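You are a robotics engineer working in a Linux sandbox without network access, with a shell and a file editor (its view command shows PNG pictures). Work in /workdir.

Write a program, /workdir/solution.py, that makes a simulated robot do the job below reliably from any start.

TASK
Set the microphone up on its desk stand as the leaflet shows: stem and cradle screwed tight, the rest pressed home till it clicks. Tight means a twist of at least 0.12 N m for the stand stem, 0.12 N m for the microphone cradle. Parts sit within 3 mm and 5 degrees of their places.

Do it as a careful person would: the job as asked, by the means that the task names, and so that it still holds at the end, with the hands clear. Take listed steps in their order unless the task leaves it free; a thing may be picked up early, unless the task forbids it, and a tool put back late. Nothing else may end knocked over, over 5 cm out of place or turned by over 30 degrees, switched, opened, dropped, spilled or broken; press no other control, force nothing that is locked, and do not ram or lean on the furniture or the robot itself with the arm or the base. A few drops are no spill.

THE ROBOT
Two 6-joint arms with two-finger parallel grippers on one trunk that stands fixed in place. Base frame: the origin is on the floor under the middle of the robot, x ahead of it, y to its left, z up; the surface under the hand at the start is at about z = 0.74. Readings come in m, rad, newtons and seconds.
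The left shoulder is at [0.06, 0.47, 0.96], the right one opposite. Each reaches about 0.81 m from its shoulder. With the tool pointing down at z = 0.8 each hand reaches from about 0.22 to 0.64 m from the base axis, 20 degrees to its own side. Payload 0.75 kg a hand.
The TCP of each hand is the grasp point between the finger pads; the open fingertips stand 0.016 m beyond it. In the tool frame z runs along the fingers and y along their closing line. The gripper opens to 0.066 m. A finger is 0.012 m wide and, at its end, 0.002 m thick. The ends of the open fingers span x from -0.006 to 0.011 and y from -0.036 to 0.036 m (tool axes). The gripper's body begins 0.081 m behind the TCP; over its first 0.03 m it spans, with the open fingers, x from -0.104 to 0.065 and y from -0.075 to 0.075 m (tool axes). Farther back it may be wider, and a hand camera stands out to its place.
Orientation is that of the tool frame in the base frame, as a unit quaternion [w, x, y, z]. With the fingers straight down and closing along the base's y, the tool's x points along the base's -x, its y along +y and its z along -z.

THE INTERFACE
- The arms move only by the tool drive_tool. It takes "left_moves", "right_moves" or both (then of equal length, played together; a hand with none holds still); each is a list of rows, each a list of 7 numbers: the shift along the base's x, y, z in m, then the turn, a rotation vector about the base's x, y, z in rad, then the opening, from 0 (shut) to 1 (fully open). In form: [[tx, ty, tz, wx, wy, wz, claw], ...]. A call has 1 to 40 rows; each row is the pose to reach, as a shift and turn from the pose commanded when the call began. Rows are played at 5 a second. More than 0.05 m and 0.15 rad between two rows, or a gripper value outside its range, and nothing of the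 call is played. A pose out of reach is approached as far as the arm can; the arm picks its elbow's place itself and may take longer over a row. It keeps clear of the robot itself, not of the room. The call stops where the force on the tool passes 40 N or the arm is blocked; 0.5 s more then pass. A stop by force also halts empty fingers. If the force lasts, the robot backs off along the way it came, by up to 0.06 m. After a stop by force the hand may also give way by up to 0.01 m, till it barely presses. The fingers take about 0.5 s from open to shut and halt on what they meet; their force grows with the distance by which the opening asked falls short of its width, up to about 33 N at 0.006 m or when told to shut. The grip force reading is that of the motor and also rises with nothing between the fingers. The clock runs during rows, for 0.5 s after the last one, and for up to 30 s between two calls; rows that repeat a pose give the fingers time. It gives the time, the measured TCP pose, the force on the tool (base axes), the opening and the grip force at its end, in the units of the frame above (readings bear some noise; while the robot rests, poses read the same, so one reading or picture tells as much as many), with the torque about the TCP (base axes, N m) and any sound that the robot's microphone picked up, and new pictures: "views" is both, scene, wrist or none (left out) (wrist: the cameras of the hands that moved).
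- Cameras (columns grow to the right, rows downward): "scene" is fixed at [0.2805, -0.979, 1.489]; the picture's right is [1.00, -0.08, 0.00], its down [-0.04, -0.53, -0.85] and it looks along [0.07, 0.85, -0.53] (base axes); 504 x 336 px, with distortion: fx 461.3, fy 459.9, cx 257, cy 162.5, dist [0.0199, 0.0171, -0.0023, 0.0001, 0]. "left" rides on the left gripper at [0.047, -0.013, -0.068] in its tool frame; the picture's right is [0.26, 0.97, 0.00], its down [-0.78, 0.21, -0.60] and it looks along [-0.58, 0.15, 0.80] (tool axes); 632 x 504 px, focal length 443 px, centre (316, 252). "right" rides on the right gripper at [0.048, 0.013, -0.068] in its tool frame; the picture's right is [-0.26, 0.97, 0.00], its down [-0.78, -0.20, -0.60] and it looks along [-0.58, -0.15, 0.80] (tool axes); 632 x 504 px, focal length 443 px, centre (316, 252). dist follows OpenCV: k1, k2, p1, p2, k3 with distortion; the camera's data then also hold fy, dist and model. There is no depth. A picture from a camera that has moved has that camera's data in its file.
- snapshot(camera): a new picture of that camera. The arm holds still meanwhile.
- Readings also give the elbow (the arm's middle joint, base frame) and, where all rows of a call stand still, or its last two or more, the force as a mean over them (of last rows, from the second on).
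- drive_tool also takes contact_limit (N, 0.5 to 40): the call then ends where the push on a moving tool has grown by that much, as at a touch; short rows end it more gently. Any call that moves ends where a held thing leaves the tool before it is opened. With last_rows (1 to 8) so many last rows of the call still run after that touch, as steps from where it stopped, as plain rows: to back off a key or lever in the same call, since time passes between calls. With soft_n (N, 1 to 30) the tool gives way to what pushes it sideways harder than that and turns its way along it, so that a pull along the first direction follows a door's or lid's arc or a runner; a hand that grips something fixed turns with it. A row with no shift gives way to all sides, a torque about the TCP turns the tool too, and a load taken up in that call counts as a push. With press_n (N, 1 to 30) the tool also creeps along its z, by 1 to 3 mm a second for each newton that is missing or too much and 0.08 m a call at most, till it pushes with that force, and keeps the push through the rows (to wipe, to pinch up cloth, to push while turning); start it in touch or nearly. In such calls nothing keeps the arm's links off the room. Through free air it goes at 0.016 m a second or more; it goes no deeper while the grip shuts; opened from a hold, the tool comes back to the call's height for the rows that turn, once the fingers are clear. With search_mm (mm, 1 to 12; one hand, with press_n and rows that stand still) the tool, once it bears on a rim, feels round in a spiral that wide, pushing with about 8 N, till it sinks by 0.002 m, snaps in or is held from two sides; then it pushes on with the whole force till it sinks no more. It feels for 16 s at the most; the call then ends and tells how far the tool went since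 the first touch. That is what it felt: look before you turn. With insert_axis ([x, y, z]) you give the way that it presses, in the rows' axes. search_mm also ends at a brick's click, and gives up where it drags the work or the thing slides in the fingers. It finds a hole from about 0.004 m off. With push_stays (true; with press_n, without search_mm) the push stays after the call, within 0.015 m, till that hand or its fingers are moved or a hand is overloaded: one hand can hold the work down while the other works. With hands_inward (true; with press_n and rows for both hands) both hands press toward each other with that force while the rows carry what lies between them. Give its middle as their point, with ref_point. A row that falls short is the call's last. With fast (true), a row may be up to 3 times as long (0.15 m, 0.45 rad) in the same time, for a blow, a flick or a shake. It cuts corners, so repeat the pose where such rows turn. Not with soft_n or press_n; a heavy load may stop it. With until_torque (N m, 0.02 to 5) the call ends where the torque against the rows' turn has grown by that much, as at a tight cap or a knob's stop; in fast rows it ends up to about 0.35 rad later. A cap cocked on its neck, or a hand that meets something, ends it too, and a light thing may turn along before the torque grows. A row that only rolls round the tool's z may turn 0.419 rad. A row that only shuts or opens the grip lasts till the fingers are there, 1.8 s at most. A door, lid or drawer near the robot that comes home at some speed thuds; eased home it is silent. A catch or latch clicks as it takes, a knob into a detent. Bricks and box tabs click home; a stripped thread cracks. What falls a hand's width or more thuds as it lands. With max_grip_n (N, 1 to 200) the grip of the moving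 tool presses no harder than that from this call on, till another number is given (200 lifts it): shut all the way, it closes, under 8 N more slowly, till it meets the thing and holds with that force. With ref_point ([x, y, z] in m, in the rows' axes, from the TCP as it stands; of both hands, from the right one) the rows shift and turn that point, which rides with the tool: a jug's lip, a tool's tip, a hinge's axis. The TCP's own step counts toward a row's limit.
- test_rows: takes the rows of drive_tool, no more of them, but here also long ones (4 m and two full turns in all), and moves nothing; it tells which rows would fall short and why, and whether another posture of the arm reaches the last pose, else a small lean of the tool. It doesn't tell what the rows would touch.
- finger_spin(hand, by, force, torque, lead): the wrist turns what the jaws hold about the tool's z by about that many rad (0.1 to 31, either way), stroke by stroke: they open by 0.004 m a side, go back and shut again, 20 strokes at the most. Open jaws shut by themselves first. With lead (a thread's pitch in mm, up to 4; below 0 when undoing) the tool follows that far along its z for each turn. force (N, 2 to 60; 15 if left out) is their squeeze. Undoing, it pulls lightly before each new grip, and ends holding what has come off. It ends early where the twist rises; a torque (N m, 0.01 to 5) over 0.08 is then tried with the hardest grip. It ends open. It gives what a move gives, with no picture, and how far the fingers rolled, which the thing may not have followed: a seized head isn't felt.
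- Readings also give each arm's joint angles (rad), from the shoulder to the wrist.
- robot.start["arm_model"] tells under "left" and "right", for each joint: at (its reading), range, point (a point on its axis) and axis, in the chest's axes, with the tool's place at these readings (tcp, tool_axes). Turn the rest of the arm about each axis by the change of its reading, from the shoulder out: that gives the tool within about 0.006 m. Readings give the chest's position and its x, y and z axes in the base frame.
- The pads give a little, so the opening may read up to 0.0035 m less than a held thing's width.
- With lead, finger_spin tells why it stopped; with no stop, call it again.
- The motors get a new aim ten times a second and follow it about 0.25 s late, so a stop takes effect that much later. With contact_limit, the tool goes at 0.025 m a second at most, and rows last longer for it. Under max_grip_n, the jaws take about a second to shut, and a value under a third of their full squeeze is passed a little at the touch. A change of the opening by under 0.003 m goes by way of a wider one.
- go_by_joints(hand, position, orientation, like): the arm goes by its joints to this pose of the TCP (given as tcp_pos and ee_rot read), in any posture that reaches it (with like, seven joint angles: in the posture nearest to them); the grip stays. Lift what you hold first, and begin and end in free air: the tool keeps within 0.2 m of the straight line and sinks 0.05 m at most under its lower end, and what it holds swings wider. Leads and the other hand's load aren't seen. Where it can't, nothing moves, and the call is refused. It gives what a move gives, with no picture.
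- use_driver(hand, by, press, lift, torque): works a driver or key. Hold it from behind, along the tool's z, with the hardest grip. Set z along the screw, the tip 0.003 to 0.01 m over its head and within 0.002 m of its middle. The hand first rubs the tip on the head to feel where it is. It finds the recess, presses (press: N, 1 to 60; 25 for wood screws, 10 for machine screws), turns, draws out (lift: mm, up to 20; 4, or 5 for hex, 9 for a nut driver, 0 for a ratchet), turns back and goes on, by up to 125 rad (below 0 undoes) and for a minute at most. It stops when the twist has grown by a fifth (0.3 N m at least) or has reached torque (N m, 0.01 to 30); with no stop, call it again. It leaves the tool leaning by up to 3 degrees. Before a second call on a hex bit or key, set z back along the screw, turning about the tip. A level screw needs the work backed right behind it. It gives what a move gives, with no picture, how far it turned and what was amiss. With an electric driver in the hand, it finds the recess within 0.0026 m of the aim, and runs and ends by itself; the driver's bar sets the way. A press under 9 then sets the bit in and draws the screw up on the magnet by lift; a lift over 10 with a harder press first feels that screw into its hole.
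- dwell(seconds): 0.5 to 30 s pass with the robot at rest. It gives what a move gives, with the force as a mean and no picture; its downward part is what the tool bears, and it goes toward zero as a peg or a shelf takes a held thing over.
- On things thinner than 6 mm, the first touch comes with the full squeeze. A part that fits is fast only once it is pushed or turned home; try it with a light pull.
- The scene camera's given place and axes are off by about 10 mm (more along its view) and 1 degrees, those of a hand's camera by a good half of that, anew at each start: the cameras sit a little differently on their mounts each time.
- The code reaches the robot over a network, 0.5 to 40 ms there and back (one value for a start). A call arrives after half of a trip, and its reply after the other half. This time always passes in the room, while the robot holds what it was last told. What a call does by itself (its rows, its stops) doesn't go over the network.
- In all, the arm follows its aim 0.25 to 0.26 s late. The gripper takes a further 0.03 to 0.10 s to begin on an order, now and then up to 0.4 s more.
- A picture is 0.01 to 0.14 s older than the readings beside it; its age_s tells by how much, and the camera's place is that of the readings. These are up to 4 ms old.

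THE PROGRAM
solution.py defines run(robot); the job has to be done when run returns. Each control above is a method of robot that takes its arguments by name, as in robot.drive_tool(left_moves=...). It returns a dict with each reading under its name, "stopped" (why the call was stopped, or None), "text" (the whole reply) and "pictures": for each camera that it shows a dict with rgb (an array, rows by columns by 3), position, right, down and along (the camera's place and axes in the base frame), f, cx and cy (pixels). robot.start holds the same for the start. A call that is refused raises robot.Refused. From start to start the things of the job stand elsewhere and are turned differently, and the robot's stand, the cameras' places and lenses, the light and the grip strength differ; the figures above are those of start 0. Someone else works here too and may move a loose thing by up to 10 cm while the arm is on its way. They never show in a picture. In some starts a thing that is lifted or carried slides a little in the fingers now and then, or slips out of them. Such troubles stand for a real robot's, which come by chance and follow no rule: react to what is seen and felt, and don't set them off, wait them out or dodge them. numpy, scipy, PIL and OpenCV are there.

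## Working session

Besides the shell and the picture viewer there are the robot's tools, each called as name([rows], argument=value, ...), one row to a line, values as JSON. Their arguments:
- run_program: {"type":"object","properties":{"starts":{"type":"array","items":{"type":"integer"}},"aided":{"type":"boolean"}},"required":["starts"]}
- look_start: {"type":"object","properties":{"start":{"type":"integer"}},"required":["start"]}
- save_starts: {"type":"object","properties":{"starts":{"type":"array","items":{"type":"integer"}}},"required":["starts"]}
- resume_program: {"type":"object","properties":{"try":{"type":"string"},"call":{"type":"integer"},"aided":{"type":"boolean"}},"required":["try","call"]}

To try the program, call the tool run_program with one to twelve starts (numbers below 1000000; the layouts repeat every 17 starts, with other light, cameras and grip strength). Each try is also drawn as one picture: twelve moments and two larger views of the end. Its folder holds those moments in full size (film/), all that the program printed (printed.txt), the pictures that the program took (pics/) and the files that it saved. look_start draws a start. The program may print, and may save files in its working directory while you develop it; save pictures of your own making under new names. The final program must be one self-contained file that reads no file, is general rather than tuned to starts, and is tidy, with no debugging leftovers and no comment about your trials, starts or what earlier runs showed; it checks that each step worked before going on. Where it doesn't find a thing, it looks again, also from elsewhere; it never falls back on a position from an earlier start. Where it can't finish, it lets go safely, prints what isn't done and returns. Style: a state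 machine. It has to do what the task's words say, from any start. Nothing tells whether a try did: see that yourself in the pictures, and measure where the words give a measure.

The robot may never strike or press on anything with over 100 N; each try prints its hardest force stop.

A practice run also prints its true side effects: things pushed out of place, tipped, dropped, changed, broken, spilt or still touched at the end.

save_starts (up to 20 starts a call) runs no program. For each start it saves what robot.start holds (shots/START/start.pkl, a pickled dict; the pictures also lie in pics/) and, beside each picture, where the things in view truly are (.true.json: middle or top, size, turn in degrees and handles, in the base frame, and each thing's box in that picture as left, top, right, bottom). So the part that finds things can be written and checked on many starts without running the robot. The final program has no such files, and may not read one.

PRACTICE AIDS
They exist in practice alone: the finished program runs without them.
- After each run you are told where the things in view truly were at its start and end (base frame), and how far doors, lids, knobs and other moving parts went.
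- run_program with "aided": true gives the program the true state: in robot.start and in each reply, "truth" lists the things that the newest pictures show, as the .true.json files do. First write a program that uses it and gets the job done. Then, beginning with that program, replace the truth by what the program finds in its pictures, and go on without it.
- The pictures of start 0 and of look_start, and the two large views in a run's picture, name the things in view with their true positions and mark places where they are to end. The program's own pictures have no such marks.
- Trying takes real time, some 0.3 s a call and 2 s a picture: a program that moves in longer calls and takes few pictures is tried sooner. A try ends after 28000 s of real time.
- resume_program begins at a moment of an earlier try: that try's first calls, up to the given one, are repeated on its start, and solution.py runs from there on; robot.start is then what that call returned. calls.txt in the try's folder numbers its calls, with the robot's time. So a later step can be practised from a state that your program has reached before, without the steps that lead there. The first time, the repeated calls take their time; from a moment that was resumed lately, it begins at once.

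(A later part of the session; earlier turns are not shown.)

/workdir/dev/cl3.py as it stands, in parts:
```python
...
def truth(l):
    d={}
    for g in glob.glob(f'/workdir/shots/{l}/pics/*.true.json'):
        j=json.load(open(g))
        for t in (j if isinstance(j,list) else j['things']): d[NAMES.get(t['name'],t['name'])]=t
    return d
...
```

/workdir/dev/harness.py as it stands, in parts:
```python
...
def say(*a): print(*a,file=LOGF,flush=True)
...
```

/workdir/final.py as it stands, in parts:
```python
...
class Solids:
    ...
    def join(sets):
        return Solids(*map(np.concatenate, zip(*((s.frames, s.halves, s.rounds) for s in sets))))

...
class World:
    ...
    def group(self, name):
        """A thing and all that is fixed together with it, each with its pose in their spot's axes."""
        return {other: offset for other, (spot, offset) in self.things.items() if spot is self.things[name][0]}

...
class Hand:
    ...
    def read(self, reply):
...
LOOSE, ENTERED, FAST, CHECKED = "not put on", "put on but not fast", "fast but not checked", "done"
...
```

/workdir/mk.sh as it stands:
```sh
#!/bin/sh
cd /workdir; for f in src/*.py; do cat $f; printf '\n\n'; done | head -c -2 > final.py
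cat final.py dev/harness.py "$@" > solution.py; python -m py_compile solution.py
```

run_program(starts=[91,93,95,98])

```text
start 91: the program ran to its end; ended at 842 s after 476 calls; force stops 0; side effects: none; picture: runs/059_start91/film.png
truly, at the start (base frame, m): stand stem middle [0.535, 0.212, 0.78], turned -17.0 degrees; microphone cradle middle [0.588, -0.049, 0.763], turned 168.0 degrees; microphone body middle [0.625, -0.136, 0.799], turned 174.0 degrees; mesh grille middle [0.328, -0.178, 0.766], turned -19.0 degrees; pop shield middle [0.468, 0.143, 0.869], turned -70.0 degrees; new valve middle [0.45, 0.27, 0.791], turned -90.0 degrees; shield holder middle [0.468, 0.143, 0.752], turned -70.0 degrees; valve holder middle [0.45, 0.27, 0.751], turned -90.0 degrees; stand base middle [0.44, -0.028, 0.758], turned -90.0 degrees; valve guard middle [0.456, 0.445, 0.859], turned -90.0 degrees; milky valve middle [0.456, 0.419, 0.828], turned -90.0 degrees; preamp gain knob middle [0.413, 0.381, 0.764], turned to -140.0 degrees (shut -140.0, open 140.0); cassette album middle [0.435, -0.385, 0.774], turned -22.0 degrees; valve middle [0.456, 0.471, 0.828], turned -90.0 degrees; brown mailer left inner wall middle [0.265, -0.423, 0.741], turned to 0.0 degrees (shut 90.0, open 0.0); valve preamp middle [0.48, 0.445, 0.817], turned -90.0 degrees
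truly, at the end (base frame, m): stand stem middle [0.438, -0.04, 0.801], turned -23.0 degrees; microphone cradle middle [0.438, -0.04, 0.854], turned -174.0 degrees; microphone body middle [0.438, -0.04, 0.91], turned -157.0 degrees; mesh grille middle [0.438, -0.04, 0.962], turned -115.0 degrees; pop shield middle [0.421, -0.098, 0.882], turned -107.0 degrees; brown mailer left wall top middle [0.265, -0.463, 0.741], turned to 0.0 degrees (shut 90.0, open 0.0); brown mailer left outer wall middle [0.265, -0.504, 0.741], turned to -0.0 degrees (shut 90.0, open 0.0); brown mailer left inner wall middle [0.265, -0.423, 0.741], turned to 0.0 degrees (shut 90.0, open 0.0); brown mailer left back ear middle [0.358, -0.52, 0.741], turned to 0.0 degrees (shut 90.0, open 0.0); brown mailer left front ear middle [0.172, -0.52, 0.741], turned to -0.0 degrees (shut 90.0, open 0.0); cassette album middle [0.435, -0.385, 0.774], turned -22.0 degrees; brown mailer middle [0.265, -0.63, 0.741], turned -90.0 degrees; valve preamp middle [0.48, 0.445, 0.817], turned -90.0 degrees; brown mailer back wall middle [0.359, -0.63, 0.741], turned to -0.0 degrees (shut 90.0, open 0.0); brown mailer front wall middle [0.171, -0.63, 0.741], turned to -0.0 degrees (shut 90.0, open 0.0); brown mailer left lid wing middle [0.451, -0.525, 0.741], turned to 0.0 degrees (shut 90.0, open 0.0)
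truly, parts that move: preamp gain knob turns from -140 (shut) to 140 (open) degrees: -140 at the start, -140 to -140 on the way, -140 at the end; brown mailer left inner wall turns from 90 (shut) to 0 (open) degrees: 0 at the start, 0 to 0 on the way, 0 at the end; brown mailer left back ear turns from 90 (shut) to 0 (open) degrees: 0 at the start, 0 to 0 on the way, 0 at the end; brown mailer left lid wing turns from 90 (shut) to 0 (open) degrees: 0 at the start, 0 to 0 on the way, 0 at the end; brown mailer lid turns from 90 (shut) to 0 (open) degrees: -0 at the start, -0 to -0 on the way, -0 at the end; brown mailer tuck flap turns from 90 (shut) to 0 (open) degrees: -0 at the start, -0 to -0 on the way, -0 at the end; brown mailer front wall turns from 90 (shut) to 0 (open) degrees: -0 at the start, -0 to -0 on the way, -0 at the end; brown mailer left wall top turns from 90 (shut) to 0 (open) degrees: 0 at the start, 0 to 0 on the way, 0 at the end
The microphone is set up.
476 calls, cpu 102, 496 MB ['done', 'done', 'done', 'done', 'done']

start 93: the program ran to its end; ended at 830 s after 455 calls; force stops 0; side effects: none; picture: runs/059_start93/film.png
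truly, at the start (base frame, m): stand stem middle [0.443, -0.104, 0.78], turned 54.0 degrees; microphone cradle middle [0.339, 0.019, 0.763], turned 153.0 degrees; microphone body middle [0.423, 0.128, 0.799], turned -54.0 degrees; mesh grille middle [0.543, 0.016, 0.766], turned 132.0 degrees; pop shield middle [0.574, 0.101, 0.869], turned -39.0 degrees; stand base middle [0.44, 0.022, 0.758], turned -90.0 degrees; new valve middle [0.45, 0.32, 0.791], turned -90.0 degrees; thumb nut middle [0.456, 0.427, 0.892], turned -90.0 degrees; cassette album middle [0.435, -0.335, 0.774], turned -22.0 degrees; brown mailer left inner wall middle [0.265, -0.373, 0.741], turned to 0.0 degrees (shut 90.0, open 0.0); valve holder middle [0.45, 0.32, 0.751], turned -90.0 degrees
truly, at the end (base frame, m): stand stem middle [0.437, 0.032, 0.801], turned 69.0 degrees; microphone cradle middle [0.437, 0.032, 0.854], turned -173.0 degrees; microphone body middle [0.437, 0.032, 0.91], turned -24.0 degrees; mesh grille middle [0.437, 0.032, 0.962], turned 92.0 degrees; pop shield middle [0.438, -0.028, 0.882], turned -88.0 degrees; thumb nut middle [0.456, 0.427, 0.892], turned -90.0 degrees; valve guard middle [0.456, 0.495, 0.859], turned -90.0 degrees; brown mailer left outer wall middle [0.265, -0.454, 0.741], turned to -0.0 degrees (shut 90.0, open 0.0); brown mailer left wall top middle [0.265, -0.413, 0.741], turned to 0.0 degrees (shut 90.0, open 0.0); brown mailer left back ear middle [0.358, -0.47, 0.741], turned to 0.0 degrees (shut 90.0, open 0.0); brown mailer left front ear middle [0.172, -0.47, 0.741], turned to -0.0 degrees (shut 90.0, open 0.0); brown mailer left inner wall middle [0.265, -0.373, 0.741], turned to 0.0 degrees (shut 90.0, open 0.0); brown mailer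 middle [0.265, -0.58, 0.741], turned -90.0 degrees; brown mailer back wall middle [0.359, -0.58, 0.741], turned to -0.0 degrees (shut 90.0, open 0.0); brown mailer front wall middle [0.171, -0.58, 0.741], turned to -0.0 degrees (shut 90.0, open 0.0); cassette album middle [0.435, -0.335, 0.774], turned -22.0 degrees
truly, parts that move: brown mailer left inner wall turns from 90 (shut) to 0 (open) degrees: 0 at the start, 0 to 0 on the way, 0 at the end; preamp gain knob turns from -140 (shut) to 140 (open) degrees: -140 at the start, -140 to -140 on the way, -140 at the end; brown mailer left lid wing turns from 90 (shut) to 0 (open) degrees: 0 at the start, 0 to 0 on the way, 0 at the end; brown mailer left back ear turns from 90 (shut) to 0 (open) degrees: 0 at the start, 0 to 0 on the way, 0 at the end; brown mailer lid turns from 90 (shut) to 0 (open) degrees: -0 at the start, -0 to -0 on the way, -0 at the end; brown mailer tuck flap turns from 90 (shut) to 0 (open) degrees: -0 at the start, -0 to -0 on the way, -0 at the end; brown mailer back wall turns from 90 (shut) to 0 (open) degrees: -0 at the start, -0 to -0 on the way, -0 at the end; brown mailer left outer wall turns from 90 (shut) to 0 (open) degrees: -0 at the start, -0 to -0 on the way, -0 at the end
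Trouble: the cradle is not where it was
The microphone is set up.
455 calls, cpu 120, 506 MB ['done', 'done', 'done', 'done', 'done']

start 95: the program ran to its end; ended at 831 s after 446 calls; force stops 0; side effects: none; picture: runs/059_start95/film.png
truly, at the start (base frame, m): stand stem middle [0.576, 0.062, 0.78], turned -5.0 degrees; microphone cradle middle [0.562, -0.182, 0.763], turned -75.0 degrees; microphone body middle [0.379, -0.181, 0.799], turned 117.0 degrees; mesh grille middle [0.305, -0.075, 0.766], turned -112.0 degrees; pop shield middle [0.425, 0.097, 0.869], turned -60.0 degrees; thumb nut middle [0.456, 0.463, 0.892], turned -90.0 degrees; scrap tray middle [0.47, 0.575, 0.754], turned -88.0 degrees; valve guard middle [0.456, 0.395, 0.859], turned -90.0 degrees; valve middle [0.456, 0.421, 0.828], turned -90.0 degrees; stand base middle [0.44, -0.078, 0.758], turned -90.0 degrees; milky valve middle [0.456, 0.369, 0.828], turned -90.0 degrees; thumb nut middle [0.456, 0.327, 0.892], turned -90.0 degrees; valve preamp middle [0.48, 0.395, 0.817], turned -90.0 degrees; cassette album middle [0.435, -0.435, 0.774], turned -22.0 degrees; shield holder middle [0.425, 0.097, 0.752], turned -60.0 degrees
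truly, at the end (base frame, m): stand stem middle [0.433, -0.075, 0.801], turned 34.0 degrees; microphone cradle middle [0.433, -0.075, 0.854], turned -41.0 degrees; microphone body middle [0.433, -0.075, 0.91], turned 161.0 degrees; mesh grille middle [0.433, -0.075, 0.962], turned -178.0 degrees; pop shield middle [0.434, -0.135, 0.882], turned -90.0 degrees; thumb nut middle [0.456, 0.463, 0.892], turned -90.0 degrees; valve guard middle [0.456, 0.395, 0.859], turned -90.0 degrees; thumb nut middle [0.456, 0.327, 0.892], turned -90.0 degrees; valve middle [0.456, 0.421, 0.828], turned -90.0 degrees; milky valve middle [0.456, 0.369, 0.828], turned -90.0 degrees; brown mailer left inner wall middle [0.265, -0.473, 0.741], turned to 0.0 degrees (shut 90.0, open 0.0); brown mailer left wall top middle [0.265, -0.513, 0.741], turned to 0.0 degrees (shut 90.0, open 0.0); brown mailer left outer wall middle [0.265, -0.554, 0.741], turned to -0.0 degrees (shut 90.0, open 0.0); cassette album middle [0.435, -0.435, 0.774], turned -22.0 degrees; brown mailer left back ear middle [0.358, -0.57, 0.741], turned to 0.0 degrees (shut 90.0, open 0.0); preamp gain knob middle [0.413, 0.331, 0.764], turned to -140.0 degrees (shut -140.0, open 140.0)
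truly, parts that move: preamp gain knob turns from -140 (shut) to 140 (open) degrees: -140 at the start, -140 to -140 on the way, -140 at the end; brown mailer left lid wing turns from 90 (shut) to 0 (open) degrees: 0 at the start, 0 to 0 on the way, 0 at the end; brown mailer left back ear turns from 90 (shut) to 0 (open) degrees: 0 at the start, 0 to 0 on the way, 0 at the end; brown mailer left inner wall turns from 90 (shut) to 0 (open) degrees: 0 at the start, 0 to 0 on the way, 0 at the end; brown mailer left wall top turns from 90 (shut) to 0 (open) degrees: 0 at the start, 0 to 0 on the way, 0 at the end; brown mailer left outer wall turns from 90 (shut) to 0 (open) degrees: -0 at the start, -0 to -0 on the way, -0 at the end; brown mailer left front ear turns from 90 (shut) to 0 (open) degrees: -0 at the start, -0 to -0 on the way, -0 at the end
The microphone is set up.
446 calls, cpu 105, 500 MB ['done', 'done', 'done', 'done', 'done']

start 98: the program ran to its end; ended at 865 s after 491 calls; force stops 0; side effects: none; picture: runs/059_start98/film.png
truly, at the start (base frame, m): stand stem middle [0.441, -0.124, 0.78], turned -164.0 degrees; microphone cradle middle [0.367, -0.112, 0.763], turned 107.0 degrees; microphone body middle [0.596, -0.134, 0.799], turned -121.0 degrees; mesh grille middle [0.341, 0.177, 0.766], turned 114.0 degrees; pop shield middle [0.501, 0.163, 0.869], turned -22.0 degrees; stand base middle [0.44, 0.022, 0.758], turned -90.0 degrees; shield holder middle [0.501, 0.163, 0.752], turned -22.0 degrees; new valve middle [0.45, 0.32, 0.791], turned -90.0 degrees; cassette album middle [0.435, -0.335, 0.774], turned -22.0 degrees; valve holder middle [0.45, 0.32, 0.751], turned -90.0 degrees; brown mailer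 left inner wall middle [0.265, -0.373, 0.741], turned to 0.0 degrees (shut 90.0, open 0.0); brown mailer left wall top middle [0.265, -0.413, 0.741], turned to 0.0 degrees (shut 90.0, open 0.0); preamp gain knob middle [0.413, 0.431, 0.764], turned to -140.0 degrees (shut -140.0, open 140.0); brown mailer left outer wall middle [0.265, -0.454, 0.741], turned to -0.0 degrees (shut 90.0, open 0.0); brown mailer left back ear middle [0.358, -0.47, 0.741], turned to 0.0 degrees (shut 90.0, open 0.0)
truly, at the end (base frame, m): stand stem middle [0.435, 0.037, 0.801], turned -151.0 degrees; microphone cradle middle [0.435, 0.037, 0.854], turned 81.0 degrees; microphone body middle [0.435, 0.037, 0.91], turned -75.0 degrees; mesh grille middle [0.435, 0.037, 0.962], turned 47.0 degrees; pop shield middle [0.434, -0.023, 0.882], turned -89.0 degrees; brown mailer left outer wall middle [0.265, -0.454, 0.741], turned to -0.0 degrees (shut 90.0, open 0.0); brown mailer left wall top middle [0.265, -0.413, 0.741], turned to 0.0 degrees (shut 90.0, open 0.0); brown mailer left back ear middle [0.358, -0.47, 0.741], turned to 0.0 degrees (shut 90.0, open 0.0); brown mailer left front ear middle [0.172, -0.47, 0.741], turned to -0.0 degrees (shut 90.0, open 0.0); brown mailer middle [0.265, -0.58, 0.741], turned -90.0 degrees; brown mailer left inner wall middle [0.265, -0.373, 0.741], turned to 0.0 degrees (shut 90.0, open 0.0); brown mailer back wall middle [0.359, -0.58, 0.741], turned to -0.0 degrees (shut 90.0, open 0.0); brown mailer front wall middle [0.171, -0.58, 0.741], turned to -0.0 degrees (shut 90.0, open 0.0); cassette album middle [0.435, -0.335, 0.774], turned -22.0 degrees; brown mailer left lid wing middle [0.451, -0.475, 0.741], turned to 0.0 degrees (shut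 90.0, open 0.0); valve preamp middle [0.48, 0.495, 0.817], turned -90.0 degrees
truly, parts that move: brown mailer left inner wall turns from 90 (shut) to 0 (open) degrees: 0 at the start, 0 to 0 on the way, 0 at the end; brown mailer left wall top turns from 90 (shut) to 0 (open) degrees: 0 at the start, 0 to 0 on the way, 0 at the end; preamp gain knob turns from -140 (shut) to 140 (open) degrees: -140 at the start, -140 to -140 on the way, -140 at the end; brown mailer left outer wall turns from 90 (shut) to 0 (open) degrees: -0 at the start, -0 to -0 on the way, -0 at the end; brown mailer left back ear turns from 90 (shut) to 0 (open) degrees: 0 at the start, 0 to 0 on the way, 0 at the end; brown mailer left lid wing turns from 90 (shut) to 0 (open) degrees: 0 at the start, 0 to 0 on the way, 0 at the end; brown mailer back wall turns from 90 (shut) to 0 (open) degrees: -0 at the start, -0 to -0 on the way, -0 at the end; brown mailer lid turns from 90 (shut) to 0 (open) degrees: -0 at the start, -0 to -0 on the way, -0 at the end
Trouble: the grille is not where it was
The microphone is set up.
491 calls, cpu 111, 496 MB ['done', 'done', 'done', 'done', 'done']
```

```bash
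cd /workdir && pkill -f 'seq 1 60'; sed -n '41,48p' dev/mem.txt; awk '/screw cradle/{p=1} /pick body/{p=0} p' runs/059_start91/log.txt | grep -v grip | cut -c1-175 | tail -62
```

```text
12:39:35
Mem:            3984        1594        2203          13         431        2390
12:40:05
Mem:            3984        1594        2201          13         433        2389
== 208 t392 screw cradle right
  v44 c211 r cradle q0.39/193 d[-0.8  0.9  0.5][0. 0. 0.]
     roll 0.05 q6 -1.45 tw -0.023 Fz 0.4
  v45 c215 r cradle q0.42/182 d[-0.2 -0.1 -0.2][0. 0. 0.] base q0.54/95 d[-0.8 -1.   0.2][-0.1 -0.1  0. ] off[ 0.1 -0.2  5.8] l0.0
     roll 2.90 q6 1.45 tw 0.042 Fz 14.0
  v46 c223 r cradle q0.45/184 d[ 0.2 -1.7 -0.7][0.1 0.  0. ] base q0.53/119 d[ 1.7  0.2 -0. ][0.  0.1 0. ] off[ 0.  -0.2  5.2] l0.1
     roll 2.90 q6 1.45 tw 0.015 Fz 11.5
  v47 c232 r cradle q0.47/182 d[-0.  -0.9 -0.6][0. 0. 0.] base q0.52/125 d[0.9 0.  0.1][0. 0. 0.] off[ 0.  -0.2  4.5] l0.1
     roll 2.90 q6 1.45 tw 0.060 Fz 12.7
  v48 c242 r cradle q0.46/184 d[ 0.2 -2.1 -0.6][0. 0. 0.] base q0.55/128 d[2.  0.3 0. ][0. 0. 0.] off[ 0.1 -0.2  3.9] l0.1
     roll 2.90 q6 1.45 tw 0.021 Fz 10.1
  v49 c251 r cradle q0.47/182 d[-0.3 -1.2 -0.8][0. 0. 0.] base q0.52/119 d[ 1.3 -0.3 -0. ][0. 0. 0.] off[-0.1 -0.1  3.1] l0.1
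     roll 2.90 q6 1.45 tw 0.053 Fz 13.0
  v50 c264 r cradle q0.45/184 d[-0.  -0.6 -0.8][0. 0. 0.] base q0.53/115 d[ 0.6  0.1 -0.1][0. 0. 0.] off[-0.1 -0.1  2.3] l0.0
     roll 2.90 q6 1.45 tw 0.037 Fz 11.2
  v51 c276 r cradle q0.46/184 d[-0.1 -0.3 -0.7][0. 0. 0.] base q0.54/119 d[ 0.4 -0.1 -0. ][0. 0. 0.] off[-0.1 -0.1  1.7] l0.0
     roll 2.90 q6 1.45 tw 0.038 Fz 15.4
  v52 c286 r cradle q0.45/185 d[ 0.6 -2.6 -0.8][0. 0. 0.] base q0.56/114 d[ 2.6  0.7 -0.1][0. 0. 0.] off[-0.1 -0.2  0.9] l0.1
     roll 2.90 q6 1.45 tw 0.041 Fz 13.5
  v53 c297 r cradle q0.46/185 d[ 0.  -1.6 -0.7][0. 0. 0.] base q0.53/112 d[ 1.6  0.1 -0. ][0. 0. 0.] off[ 0.  -0.2  0.3] l0.1
  ! 302 stopped in row 14 (right hand): the torque grew by the amount asked; the commanded pose is now the measured one None
     roll 2.90 q6 -0.14 tw -0.164 Fz 4.6
     roll 0.05 q6 -0.13 tw 0.106 Fz 8.5
     roll 0.05 q6 -0.07 tw 0.070 Fz 5.0
     roll 0.05 q6 -0.03 tw 0.208 Fz 6.3
     roll 0.03 q6 -0.01 tw 0.164 Fz 4.0
     roll 0.05 q6 0.04 tw 0.221 Fz 5.3
     roll 0.03 q6 0.06 tw 0.173 Fz 5.1
     roll 0.05 q6 0.11 tw 0.215 Fz 5.0
     roll 0.03 q6 0.14 tw 0.233 Fz 5.0
     roll 0.03 q6 0.16 tw 0.244 Fz 2.8
     roll 0.03 q6 0.19 tw 0.230 Fz 3.8
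     roll 0.03 q6 0.22 tw 0.220 Fz 8.9
     roll 0.03 q6 0.23 tw 0.362 Fz 4.9
== 319 t597 check cradle right
  v54 c324 r base q0.55/326 d[ 6.6 -0.2  0.3][  0.1   0.  -16.9]
  v54 c324 r cradle q0.56/168 d[ 0.2  0.  -0.3][0.  0.1 0. ]
  shows cradle 2 0.52 [ 0.43  -0.04   0.831] 0.0
  shows shield 2 0.42 [0.461 0.144 0.74 ] 0.0
  CHECK cradle [ 0.1 -0.   0.1] lean 0.1
```

```bash
cd /workdir && cat > dev/tw.py <<'EOF'
import glob,re,sys
import numpy as np
for run in sorted(sum((glob.glob('/workdir/runs/'+p) for p in sys.argv[1:]),[])):
    try: L=open(run+'/log.txt').read().split('\n')
    except OSError: continue
    name=None;seq={}
    for l in L:
        m=re.match(r'== \d+ t\d+ (\w+) (\w+) (\w+)',l)
        if m: name=m.group(2) if m.group(1)=='screw' else None;side=m.group(3)
        m=re.match(r'\s+roll (0\.0\d) q6 (\S+) tw (\S+)',l)
        if m and name: seq.setdefault(name,[]).append(float(m.group(3)))
    print(run[-11:],' | '.join('%s n%d max%.2f %s'%(n[0],len(s),max(s),''.join('%x'%min(15,max(0,int(t/.03))) for t in s[-26:])) for n,s in seq.items()))
EOF
python dev/tw.py '04[78]_*' '05[2579]_*'
```

```text
047_start58 s n25 max0.30 157886775644450267888180a | c n9 max0.50 76978889f
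047_start59 s n10 max0.43 686987777e | c n12 max0.40 05778897998d
047_start60 s n15 max0.29 666767778689998 | c n9 max0.37 56687876c
047_start61 s n9 max0.51 7587786af | c n12 max0.48 14676997789f
047_start62 s n40 max0.37 4108aa8baaaba775002689999c | c n11 max0.50 5777678899f
047_start63 s n10 max0.37 055567788c | c n12 max0.58 06575778876f
047_start64 s n9 max0.41 7677678bd | c n11 max0.42 0666697878e
047_start67 s n9 max0.43 05789897e | c n10 max0.42 756468785e
048_start65 s n49 max0.37 865210bbb8777552127663309c | c n9 max0.49 06787889f
048_start66 s n16 max0.28 0676688988787776 | c n12 max0.56 0465777967af
048_start68 s n19 max0.36 16677644338597888ac | c n11 max0.41 5566787876d
048_start69 s n10 max0.42 66687877ae | c n11 max0.41 0767867897d
048_start70 s n21 max0.46 56888877a89876503386f | c n12 max0.38 47678878887c
048_start71 s n30 max0.37 8676b89767965400467878bbac | c n11 max0.53 446776676bf
048_start72 s n17 max0.31 456777778799a8887 | c n10 max0.56 14777887bf
048_start77 s n9 max0.37 7676bbbbc | c n10 max0.47 556787777f
052_start73 s n16 max0.34 1676897878b99877 | c n12 max0.46 56777778878f
052_start74 s n16 max0.27 0676687786778777 | c n13 max0.44 04564479878be
052_start75 s n38 max0.47 244546654427887794059508bf | c n10 max0.40 567777878d
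052_start76 s n10 max0.37 566877778c | c n10 max0.50 04887889bf
052_start78 s n16 max0.42 006576787a888aae | c n10 max0.39 055688688d
052_start79 s n15 max0.35 6657869797ab788 | c n10 max0.36 656888888c
052_start80 s n10 max0.37 176696777c | c n11 max0.40 1467867878d
052_start81 s n12 max0.41 6466778887ad | c n9 max0.37 57797888c
055_start19 s n20 max0.32 556789778a8797650246 | c n12 max0.48 14667877878f
055_start23 s n28 max0.41 2303541311353767688a9889ad | c n11 max0.49 043556775bf
055_start28 s n10 max0.48 37877988bf | c n10 max0.48 58668788bf
055_start50 s n13 max0.37 457678777878c | c n11 max0.41 5567977878d
055_start80 s n10 max0.36 16967776ac | c n14 max0.57 067656888898bf
055_start81 s n11 max0.38 567677777ac | c n10 max0.51 067679778f
057_start82 s n15 max0.40 0541146677778ad | c n11 max0.55 066677776af
057_start83 s n15 max0.30 4778787789a8988 | c n13 max0.53 04566777987bf
057_start84 s n20 max0.44 058778645574597a89be | c n11 max0.37 7568977789c
057_start85 s n15 max0.39 0776789887aa9ac | c n12 max0.46 0676688787af
057_start86 s n14 max0.28 66677988998878 | c n12 max0.66 0557877687bf
057_start87 s n23 max0.29 03123244576787779879998 | c n14 max0.40 556787777a847d
057_start88 s n11 max0.37 1555656678c | c n11 max0.48 6677777897f
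057_start89 s n46 max0.38 222755331355a58778647928ac | c n9 max0.44 1668765ae
057_start90 s n15 max0.35 75798998aabab9a | c n10 max0.40 468677a79d
059_start91 s n11 max0.39 4667687989c | c n13 max0.36 032657577877c
059_start93 s n12 max0.36 55877998954c | c n13 max0.40 036666688976d
059_start95 s n18 max0.27 054467898877877877 | c n13 max0.38 046776888879c
059_start98 s n14 max0.43 556787787778ae | c n11 max0.50 5687877888f
```

```bash
cd /workdir && grep -l "the base is not where" runs/*/log.txt runs/*/printed.txt 2>/dev/null | head; cat > dev/z10.py <<'EOF'

def MAIN(job,spy):
    for h in job.hands.values():
        def wrap_(h,n):
            f=getattr(h,n)
            def g(*a,**k):
                r=f(*a,**k)
                if job.name=='cradle' and job.stage['cradle']==ENTERED and (n!='roll' or a[0]>0):
                    spy.snapshot(camera=h.side)
                    say('      TRUE',n,'%.2f'%a[0],'q6 %.2f'%h.q[5],*['%s %s %s'%(m,spy.truth[m]['yaw'],spy.truth[m]['centre'][:2]) for m in('base','stem','cradle') if m in spy.truth])
                return r
            setattr(h,n,g)
        for n in('roll','grip'): wrap_(h,n)
    job.check_=job.check
    def check():
        r=job.check_()
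        return None if job.name=='cradle' else r
    job.check=check
    job.run()
EOF
./mk.sh dev/z10.py
```

```text
runs/029_start11/log.txt
runs/042_start28/log.txt
runs/045_start47/log.txt
runs/049_start0/log.txt
runs/049_start8/log.txt
runs/029_start11/printed.txt
runs/042_start28/printed.txt
runs/045_start47/printed.txt
runs/049_start0/printed.txt
runs/049_start8/printed.txt
```

run_program(starts=[91,74], aided=true)

```text
start 91: the program ran to its end; ended at 595 s after 361 calls; force stops 0; side effects: none; picture: runs/060_start91/film.png
truly, at the start (base frame, m): stand stem middle [0.535, 0.212, 0.78], turned -17.0 degrees; microphone cradle middle [0.588, -0.049, 0.763], turned 168.0 degrees; microphone body middle [0.625, -0.136, 0.799], turned 174.0 degrees; mesh grille middle [0.328, -0.178, 0.766], turned -19.0 degrees; pop shield middle [0.468, 0.143, 0.869], turned -70.0 degrees; new valve middle [0.45, 0.27, 0.791], turned -90.0 degrees; shield holder middle [0.468, 0.143, 0.752], turned -70.0 degrees; valve holder middle [0.45, 0.27, 0.751], turned -90.0 degrees; stand base middle [0.44, -0.028, 0.758], turned -90.0 degrees; valve guard middle [0.456, 0.445, 0.859], turned -90.0 degrees; milky valve middle [0.456, 0.419, 0.828], turned -90.0 degrees; preamp gain knob middle [0.413, 0.381, 0.764], turned to -140.0 degrees (shut -140.0, open 140.0); cassette album middle [0.435, -0.385, 0.774], turned -22.0 degrees; valve middle [0.456, 0.471, 0.828], turned -90.0 degrees; brown mailer left inner wall middle [0.265, -0.423, 0.741], turned to 0.0 degrees (shut 90.0, open 0.0); valve preamp middle [0.48, 0.445, 0.817], turned -90.0 degrees
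truly, at the end (base frame, m): stand stem middle [0.438, -0.035, 0.801], turned -23.0 degrees; microphone cradle middle [0.438, -0.035, 0.854], turned -174.0 degrees; microphone body middle [0.625, -0.136, 0.799], turned 174.0 degrees; mesh grille middle [0.328, -0.178, 0.766], turned -19.0 degrees; pop shield middle [0.468, 0.143, 0.869], turned -70.0 degrees; shield holder middle [0.468, 0.143, 0.752], turned -70.0 degrees; new valve middle [0.45, 0.27, 0.791], turned -90.0 degrees; stand base middle [0.436, -0.042, 0.758], turned -106.0 degrees; valve holder middle [0.45, 0.27, 0.751], turned -90.0 degrees; leaflet middle [0.776, -0.021, 0.873], turned -94.0 degrees
truly, parts that move: preamp gain knob turns from -140 (shut) to 140 (open) degrees: -140 at the start, -140 to -140 on the way, -140 at the end; brown mailer left inner wall turns from 90 (shut) to 0 (open) degrees: 0 at the start, 0 to 0 on the way, 0 at the end; brown mailer left back ear turns from 90 (shut) to 0 (open) degrees: 0 at the start, 0 to 0 on the way, 0 at the end; brown mailer left lid wing turns from 90 (shut) to 0 (open) degrees: 0 at the start, 0 to 0 on the way, 0 at the end; brown mailer lid turns from 90 (shut) to 0 (open) degrees: -0 at the start, -0 to -0 on the way, -0 at the end; brown mailer tuck flap turns from 90 (shut) to 0 (open) degrees: -0 at the start, -0 to -0 on the way, -0 at the end; brown mailer front wall turns from 90 (shut) to 0 (open) degrees: -0 at the start, -0 to -0 on the way, -0 at the end; brown mailer left wall top turns from 90 (shut) to 0 (open) degrees: 0 at the start, 0 to 0 on the way, 0 at the end
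361 calls, cpu 60, 497 MB ['done', 'done', 'not put on', 'not put on', 'not put on']

start 74: the program ran to its end; ended at 636 s after 385 calls; force stops 0; side effects: none; picture: runs/060_start74/film.png
truly, at the start (base frame, m): stand stem middle [0.535, 0.212, 0.78], turned -17.0 degrees; microphone cradle middle [0.588, -0.049, 0.763], turned 168.0 degrees; microphone body middle [0.625, -0.136, 0.799], turned 174.0 degrees; mesh grille middle [0.328, -0.178, 0.766], turned -19.0 degrees; pop shield middle [0.468, 0.143, 0.869], turned -70.0 degrees; stand base middle [0.44, -0.028, 0.758], turned -90.0 degrees; new valve middle [0.45, 0.27, 0.791], turned -90.0 degrees; shield holder middle [0.468, 0.143, 0.752], turned -70.0 degrees; valve holder middle [0.45, 0.27, 0.751], turned -90.0 degrees; valve guard middle [0.456, 0.445, 0.859], turned -90.0 degrees; cassette album middle [0.435, -0.385, 0.774], turned -22.0 degrees; milky valve middle [0.456, 0.419, 0.828], turned -90.0 degrees
truly, at the end (base frame, m): stand stem middle [0.436, -0.028, 0.801], turned -12.0 degrees; microphone cradle middle [0.436, -0.028, 0.854], turned -157.0 degrees; microphone body middle [0.625, -0.136, 0.799], turned 174.0 degrees; mesh grille middle [0.328, -0.178, 0.766], turned -19.0 degrees; pop shield middle [0.468, 0.143, 0.869], turned -70.0 degrees; stand base middle [0.435, -0.036, 0.758], turned -95.0 degrees; shield holder middle [0.468, 0.143, 0.752], turned -70.0 degrees; new valve middle [0.45, 0.27, 0.791], turned -90.0 degrees
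truly, parts that move: preamp gain knob turns from -140 (shut) to 140 (open) degrees: -140 at the start, -140 to -140 on the way, -140 at the end; brown mailer left lid wing turns from 90 (shut) to 0 (open) degrees: 0 at the start, 0 to 0 on the way, 0 at the end; brown mailer left inner wall turns from 90 (shut) to 0 (open) degrees: 0 at the start, 0 to 0 on the way, 0 at the end; brown mailer lid turns from 90 (shut) to 0 (open) degrees: -0 at the start, -0 to -0 on the way, -0 at the end; brown mailer left back ear turns from 90 (shut) to 0 (open) degrees: 0 at the start, 0 to 0 on the way, 0 at the end; brown mailer left wall top turns from 90 (shut) to 0 (open) degrees: 0 at the start, 0 to 0 on the way, 0 at the end; brown mailer left outer wall turns from 90 (shut) to 0 (open) degrees: -0 at the start, -0 to -0 on the way, -0 at the end; brown mailer left front ear turns from 90 (shut) to 0 (open) degrees: -0 at the start, -0 to -0 on the way, -0 at the end
385 calls, cpu 63, 499 MB ['done', 'done', 'not put on', 'not put on', 'not put on']
```

```bash
cd /workdir && cp final.py solution.py && for s in 91 74; do echo "== $s"; grep -E "TRUE|^     roll" runs/060_start$s/log.txt | cut -c1-150 | tail -64; done
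```

```text
== 91
      TRUE grip 0.07 q6 0.57 base -89.0 [0.438, -0.027] stem -6.0 [0.438, -0.019] cradle 170.0 [0.438, -0.019]
      TRUE grip 0.06 q6 0.56 base -89.0 [0.438, -0.027] stem -6.0 [0.438, -0.019] cradle 170.0 [0.438, -0.019]
     roll 0.05 q6 -1.45 tw 0.012 Fz 1.5
      TRUE roll 0.05 q6 -1.45 base -89.0 [0.438, -0.027] stem -6.0 [0.438, -0.019] cradle 170.0 [0.438, -0.019]
      TRUE grip 0.00 q6 -1.45 base -89.0 [0.438, -0.027] stem -6.0 [0.438, -0.019] cradle 170.0 [0.438, -0.019]
     roll 2.90 q6 1.45 tw 0.020 Fz 15.6
      TRUE roll 2.90 q6 1.45 base -89.0 [0.438, -0.027] stem -6.0 [0.438, -0.019] cradle 3.0 [0.438, -0.019]
      TRUE grip 0.06 q6 1.45 base -89.0 [0.438, -0.027] stem -6.0 [0.438, -0.019] cradle 3.0 [0.438, -0.019]
      TRUE grip 0.00 q6 -1.45 base -89.0 [0.438, -0.027] stem -6.0 [0.438, -0.019] cradle 3.0 [0.438, -0.019]
     roll 2.90 q6 1.45 tw 0.023 Fz 7.3
      TRUE roll 2.90 q6 1.45 base -89.0 [0.438, -0.028] stem -6.0 [0.438, -0.02] cradle -163.0 [0.438, -0.019]
      TRUE grip 0.06 q6 1.45 base -89.0 [0.438, -0.028] stem -6.0 [0.438, -0.02] cradle -163.0 [0.438, -0.02]
      TRUE grip 0.00 q6 -1.45 base -89.0 [0.438, -0.028] stem -6.0 [0.438, -0.02] cradle -163.0 [0.438, -0.02]
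     roll 2.90 q6 1.44 tw 0.018 Fz 13.8
      TRUE roll 2.90 q6 1.44 base -91.0 [0.438, -0.029] stem -8.0 [0.439, -0.021] cradle 31.0 [0.439, -0.021]
      TRUE grip 0.06 q6 1.45 base -91.0 [0.438, -0.029] stem -8.0 [0.439, -0.021] cradle 31.0 [0.439, -0.021]
      TRUE grip 0.00 q6 -1.45 base -92.0 [0.438, -0.029] stem -8.0 [0.439, -0.021] cradle 30.0 [0.439, -0.021]
     roll 2.90 q6 1.44 tw 0.063 Fz 14.0
      TRUE roll 2.90 q6 1.44 base -92.0 [0.438, -0.03] stem -9.0 [0.438, -0.022] cradle -135.0 [0.438, -0.022]
      TRUE grip 0.06 q6 1.45 base -92.0 [0.438, -0.03] stem -9.0 [0.438, -0.022] cradle -135.0 [0.438, -0.022]
      TRUE grip 0.00 q6 -1.45 base -92.0 [0.438, -0.03] stem -9.0 [0.439, -0.022] cradle -135.0 [0.439, -0.021]
     roll 2.90 q6 1.44 tw 0.046 Fz 7.7
      TRUE roll 2.90 q6 1.44 base -93.0 [0.438, -0.031] stem -10.0 [0.438, -0.023] cradle 59.0 [0.438, -0.023]
      TRUE grip 0.06 q6 1.44 base -93.0 [0.438, -0.031] stem -10.0 [0.438, -0.023] cradle 58.0 [0.438, -0.023]
      TRUE grip 0.00 q6 -1.45 base -93.0 [0.438, -0.031] stem -10.0 [0.439, -0.023] cradle 58.0 [0.439, -0.023]
     roll 2.90 q6 1.45 tw 0.042 Fz 6.4
      TRUE roll 2.90 q6 1.45 base -95.0 [0.438, -0.032] stem -11.0 [0.438, -0.024] cradle -108.0 [0.438, -0.024]
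      TRUE grip 0.06 q6 1.45 base -95.0 [0.438, -0.032] stem -11.0 [0.438, -0.024] cradle -108.0 [0.438, -0.024]
      TRUE grip 0.00 q6 -1.45 base -95.0 [0.438, -0.032] stem -11.0 [0.438, -0.024] cradle -108.0 [0.438, -0.024]
     roll 2.90 q6 1.45 tw 0.042 Fz 12.7
      TRUE roll 2.90 q6 1.45 base -96.0 [0.437, -0.034] stem -13.0 [0.438, -0.026] cradle 86.0 [0.438, -0.026]
      TRUE grip 0.06 q6 1.45 base -96.0 [0.437, -0.034] stem -13.0 [0.438, -0.026] cradle 86.0 [0.438, -0.026]
      TRUE grip 0.00 q6 -1.44 base -96.0 [0.437, -0.034] stem -13.0 [0.438, -0.026] cradle 86.0 [0.438, -0.026]
     roll 2.90 q6 1.45 tw 0.035 Fz 13.8
      TRUE roll 2.90 q6 1.45 base -99.0 [0.437, -0.037] stem -16.0 [0.439, -0.029] cradle -81.0 [0.439, -0.029]
      TRUE grip 0.06 q6 1.45 base -99.0 [0.437, -0.037] stem -16.0 [0.439, -0.029] cradle -81.0 [0.439, -0.029]
      TRUE grip 0.00 q6 -1.45 base -99.0 [0.437, -0.037] stem -16.0 [0.439, -0.029] cradle -81.0 [0.439, -0.028]
     roll 2.90 q6 -0.17 tw -0.141 Fz 5.6
      TRUE roll 2.90 q6 -0.17 base -103.0 [0.437, -0.04] stem -19.0 [0.439, -0.032] cradle -154.0 [0.439, -0.032]
     roll 0.05 q6 -0.15 tw 0.128 Fz 9.2
      TRUE roll 0.05 q6 -0.15 base -103.0 [0.437, -0.04] stem -20.0 [0.439, -0.032] cradle -155.0 [0.439, -0.032]
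     roll 0.05 q6 -0.09 tw 0.027 Fz 4.7
      TRUE roll 0.05 q6 -0.09 base -104.0 [0.437, -0.041] stem -21.0 [0.439, -0.033] cradle -158.0 [0.439, -0.033]
     roll 0.05 q6 -0.06 tw 0.167 Fz 7.9
      TRUE roll 0.05 q6 -0.06 base -105.0 [0.437, -0.041] stem -21.0 [0.439, -0.034] cradle -160.0 [0.438, -0.034]
     roll 0.05 q6 -0.01 tw 0.150 Fz 3.5
      TRUE roll 0.05 q6 -0.01 base -105.0 [0.436, -0.042] stem -22.0 [0.438, -0.034] cradle -163.0 [0.438, -0.034]
     roll 0.05 q6 0.04 tw 0.240 Fz 7.7
      TRUE roll 0.05 q6 0.04 base -105.0 [0.436, -0.042] stem -22.0 [0.438, -0.034] cradle -166.0 [0.438, -0.034]
     roll 0.03 q6 0.07 tw 0.201 Fz 4.5
      TRUE roll 0.03 q6 0.07 base -106.0 [0.436, -0.042] stem -22.0 [0.438, -0.034] cradle -167.0 [0.438, -0.034]
     roll 0.03 q6 0.09 tw 0.210 Fz 5.1
      TRUE roll 0.03 q6 0.09 base -106.0 [0.436, -0.042] stem -22.0 [0.438, -0.034] cradle -169.0 [0.438, -0.034]
     roll 0.03 q6 0.12 tw 0.235 Fz 5.1
      TRUE roll 0.03 q6 0.12 base -106.0 [0.436, -0.042] stem -23.0 [0.438, -0.034] cradle -170.0 [0.438, -0.034]
     roll 0.03 q6 0.14 tw 0.244 Fz 4.8
      TRUE roll 0.03 q6 0.14 base -106.0 [0.436, -0.042] stem -23.0 [0.438, -0.034] cradle -171.0 [0.438, -0.034]
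     roll 0.03 q6 0.17 tw 0.234 Fz 6.0
      TRUE roll 0.03 q6 0.17 base -106.0 [0.436, -0.042] stem -23.0 [0.438, -0.034] cradle -173.0 [0.438, -0.034]
     roll 0.03 q6 0.17 tw 0.344 Fz 6.7
      TRUE roll 0.03 q6 0.17 base -106.0 [0.436, -0.042] stem -23.0 [0.438, -0.034] cradle -173.0 [0.438, -0.034]
     roll 0.03 q6 0.19 tw 0.450 Fz 11.3
      TRUE roll 0.03 q6 0.19 base -106.0 [0.436, -0.042] stem -23.0 [0.438, -0.035] cradle -174.0 [0.438, -0.035]
      TRUE grip 0.06 q6 0.17 base -106.0 [0.436, -0.042] stem -23.0 [0.438, -0.035] cradle -174.0 [0.438, -0.035]
== 74
      TRUE grip 0.07 q6 0.44 base -93.0 [0.436, -0.033] stem -9.0 [0.437, -0.025] cradle 173.0 [0.437, -0.025]
      TRUE grip 0.06 q6 0.45 base -93.0 [0.436, -0.033] stem -9.0 [0.437, -0.025] cradle 173.0 [0.437, -0.025]
     roll 0.04 q6 -1.46 tw 0.000 Fz -0.6
      TRUE roll 0.04 q6 -1.46 base -93.0 [0.436, -0.033] stem -9.0 [0.437, -0.025] cradle 173.0 [0.437, -0.025]
      TRUE grip 0.00 q6 -1.45 base -93.0 [0.436, -0.033] stem -9.0 [0.437, -0.025] cradle 173.0 [0.437, -0.025]
     roll 2.90 q6 1.45 tw 0.069 Fz 12.3
      TRUE roll 2.90 q6 1.45 base -93.0 [0.436, -0.033] stem -9.0 [0.437, -0.025] cradle 6.0 [0.437, -0.026]
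      TRUE grip 0.06 q6 1.45 base -93.0 [0.436, -0.033] stem -9.0 [0.437, -0.025] cradle 6.0 [0.437, -0.025]
      TRUE grip 0.00 q6 -1.45 base -93.0 [0.436, -0.033] stem -9.0 [0.437, -0.025] cradle 6.0 [0.437, -0.026]
     roll 2.90 q6 1.45 tw 0.030 Fz 14.0
      TRUE roll 2.90 q6 1.45 base -93.0 [0.436, -0.034] stem -9.0 [0.436, -0.026] cradle -160.0 [0.436, -0.026]
      TRUE grip 0.06 q6 1.45 base -93.0 [0.436, -0.034] stem -9.0 [0.437, -0.026] cradle -160.0 [0.437, -0.026]
      TRUE grip 0.00 q6 -1.45 base -93.0 [0.436, -0.033] stem -9.0 [0.437, -0.025] cradle -160.0 [0.437, -0.025]
     roll 2.90 q6 1.45 tw 0.060 Fz 11.9
      TRUE roll 2.90 q6 1.45 base -93.0 [0.436, -0.034] stem -9.0 [0.436, -0.026] cradle 34.0 [0.436, -0.025]
      TRUE grip 0.06 q6 1.45 base -93.0 [0.436, -0.034] stem -9.0 [0.436, -0.026] cradle 34.0 [0.436, -0.026]
      TRUE grip 0.00 q6 -1.45 base -93.0 [0.436, -0.034] stem -9.0 [0.436, -0.026] cradle 34.0 [0.437, -0.025]
     roll 2.90 q6 1.45 tw 0.057 Fz 9.9
      TRUE roll 2.90 q6 1.45 base -93.0 [0.436, -0.034] stem -9.0 [0.436, -0.026] cradle -132.0 [0.436, -0.026]
      TRUE grip 0.06 q6 1.45 base -93.0 [0.436, -0.034] stem -9.0 [0.436, -0.026] cradle -132.0 [0.436, -0.026]
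      TRUE grip 0.00 q6 -1.45 base -93.0 [0.436, -0.034] stem -9.0 [0.436, -0.026] cradle -132.0 [0.436, -0.026]
     roll 2.90 q6 1.45 tw 0.043 Fz 15.8
      TRUE roll 2.90 q6 1.45 base -93.0 [0.436, -0.034] stem -9.0 [0.436, -0.026] cradle 62.0 [0.436, -0.026]
      TRUE grip 0.06 q6 1.45 base -93.0 [0.436, -0.034] stem -9.0 [0.436, -0.026] cradle 62.0 [0.436, -0.026]
      TRUE grip 0.00 q6 -1.45 base -93.0 [0.436, -0.034] stem -9.0 [0.436, -0.026] cradle 62.0 [0.436, -0.026]
     roll 2.90 q6 1.45 tw 0.017 Fz 12.2
      TRUE roll 2.90 q6 1.45 base -93.0 [0.436, -0.034] stem -9.0 [0.436, -0.026] cradle -104.0 [0.436, -0.026]
      TRUE grip 0.06 q6 1.45 base -93.0 [0.436, -0.034] stem -9.0 [0.436, -0.026] cradle -104.0 [0.436, -0.026]
      TRUE grip 0.00 q6 -1.45 base -93.0 [0.436, -0.034] stem -9.0 [0.436, -0.026] cradle -104.0 [0.437, -0.025]
     roll 2.90 q6 1.45 tw 0.070 Fz 10.3
      TRUE roll 2.90 q6 1.45 base -93.0 [0.436, -0.034] stem -9.0 [0.436, -0.026] cradle 90.0 [0.436, -0.026]
      TRUE grip 0.06 q6 1.45 base -93.0 [0.436, -0.034] stem -9.0 [0.436, -0.026] cradle 90.0 [0.436, -0.026]
      TRUE grip 0.00 q6 -1.45 base -93.0 [0.436, -0.034] stem -9.0 [0.436, -0.026] cradle 90.0 [0.436, -0.026]
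     roll 2.90 q6 1.45 tw 0.029 Fz 12.8
      TRUE roll 2.90 q6 1.45 base -93.0 [0.436, -0.034] stem -9.0 [0.436, -0.026] cradle -76.0 [0.436, -0.026]
      TRUE grip 0.06 q6 1.45 base -93.0 [0.436, -0.034] stem -9.0 [0.436, -0.026] cradle -76.0 [0.436, -0.026]
      TRUE grip 0.00 q6 -1.45 base -93.0 [0.436, -0.034] stem -9.0 [0.436, -0.026] cradle -76.0 [0.436, -0.026]
     roll 2.90 q6 -0.38 tw -0.138 Fz -1.3
      TRUE roll 2.90 q6 -0.38 base -93.0 [0.436, -0.034] stem -9.0 [0.436, -0.026] cradle -138.0 [0.436, -0.026]
     roll 0.05 q6 -0.36 tw 0.135 Fz 6.5
      TRUE roll 0.05 q6 -0.36 base -93.0 [0.436, -0.034] stem -9.0 [0.436, -0.026] cradle -139.0 [0.436, -0.026]
     roll 0.05 q6 -0.31 tw 0.114 Fz 7.9
      TRUE roll 0.05 q6 -0.31 base -93.0 [0.436, -0.034] stem -9.0 [0.436, -0.026] cradle -141.0 [0.436, -0.026]
     roll 0.05 q6 -0.26 tw 0.183 Fz 8.1
      TRUE roll 0.05 q6 -0.26 base -93.0 [0.436, -0.034] stem -9.0 [0.436, -0.026] cradle -144.0 [0.436, -0.026]
     roll 0.05 q6 -0.22 tw 0.159 Fz 6.9
      TRUE roll 0.05 q6 -0.22 base -93.0 [0.436, -0.034] stem -10.0 [0.436, -0.026] cradle -147.0 [0.436, -0.026]
     roll 0.05 q6 -0.17 tw 0.221 Fz 8.0
      TRUE roll 0.05 q6 -0.17 base -93.0 [0.436, -0.035] stem -10.0 [0.436, -0.027] cradle -149.0 [0.436, -0.027]
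     roll 0.03 q6 -0.14 tw 0.227 Fz 5.9
      TRUE roll 0.03 q6 -0.14 base -93.0 [0.436, -0.035] stem -10.0 [0.436, -0.027] cradle -151.0 [0.436, -0.027]
     roll 0.03 q6 -0.12 tw 0.225 Fz 3.5
      TRUE roll 0.03 q6 -0.12 base -94.0 [0.436, -0.035] stem -11.0 [0.436, -0.027] cradle -152.0 [0.436, -0.027]
     roll 0.03 q6 -0.10 tw 0.198 Fz 11.2
      TRUE roll 0.03 q6 -0.10 base -94.0 [0.436, -0.035] stem -11.0 [0.436, -0.027] cradle -153.0 [0.436, -0.027]
     roll 0.03 q6 -0.07 tw 0.217 Fz 3.8
      TRUE roll 0.03 q6 -0.07 base -94.0 [0.436, -0.035] stem -11.0 [0.436, -0.027] cradle -155.0 [0.436, -0.027]
     roll 0.03 q6 -0.04 tw 0.267 Fz 11.6
      TRUE roll 0.03 q6 -0.04 base -94.0 [0.435, -0.035] stem -11.0 [0.436, -0.027] cradle -156.0 [0.436, -0.027]
     roll 0.03 q6 -0.03 tw 0.266 Fz 4.2
      TRUE roll 0.03 q6 -0.03 base -95.0 [0.435, -0.036] stem -12.0 [0.436, -0.028] cradle -157.0 [0.436, -0.028]
     roll 0.03 q6 -0.02 tw 0.523 Fz 9.5
      TRUE roll 0.03 q6 -0.02 base -95.0 [0.435, -0.036] stem -12.0 [0.436, -0.028] cradle -157.0 [0.436, -0.028]
      TRUE grip 0.06 q6 -0.02 base -95.0 [0.435, -0.036] stem -12.0 [0.436, -0.028] cradle -157.0 [0.436, -0.028]
```

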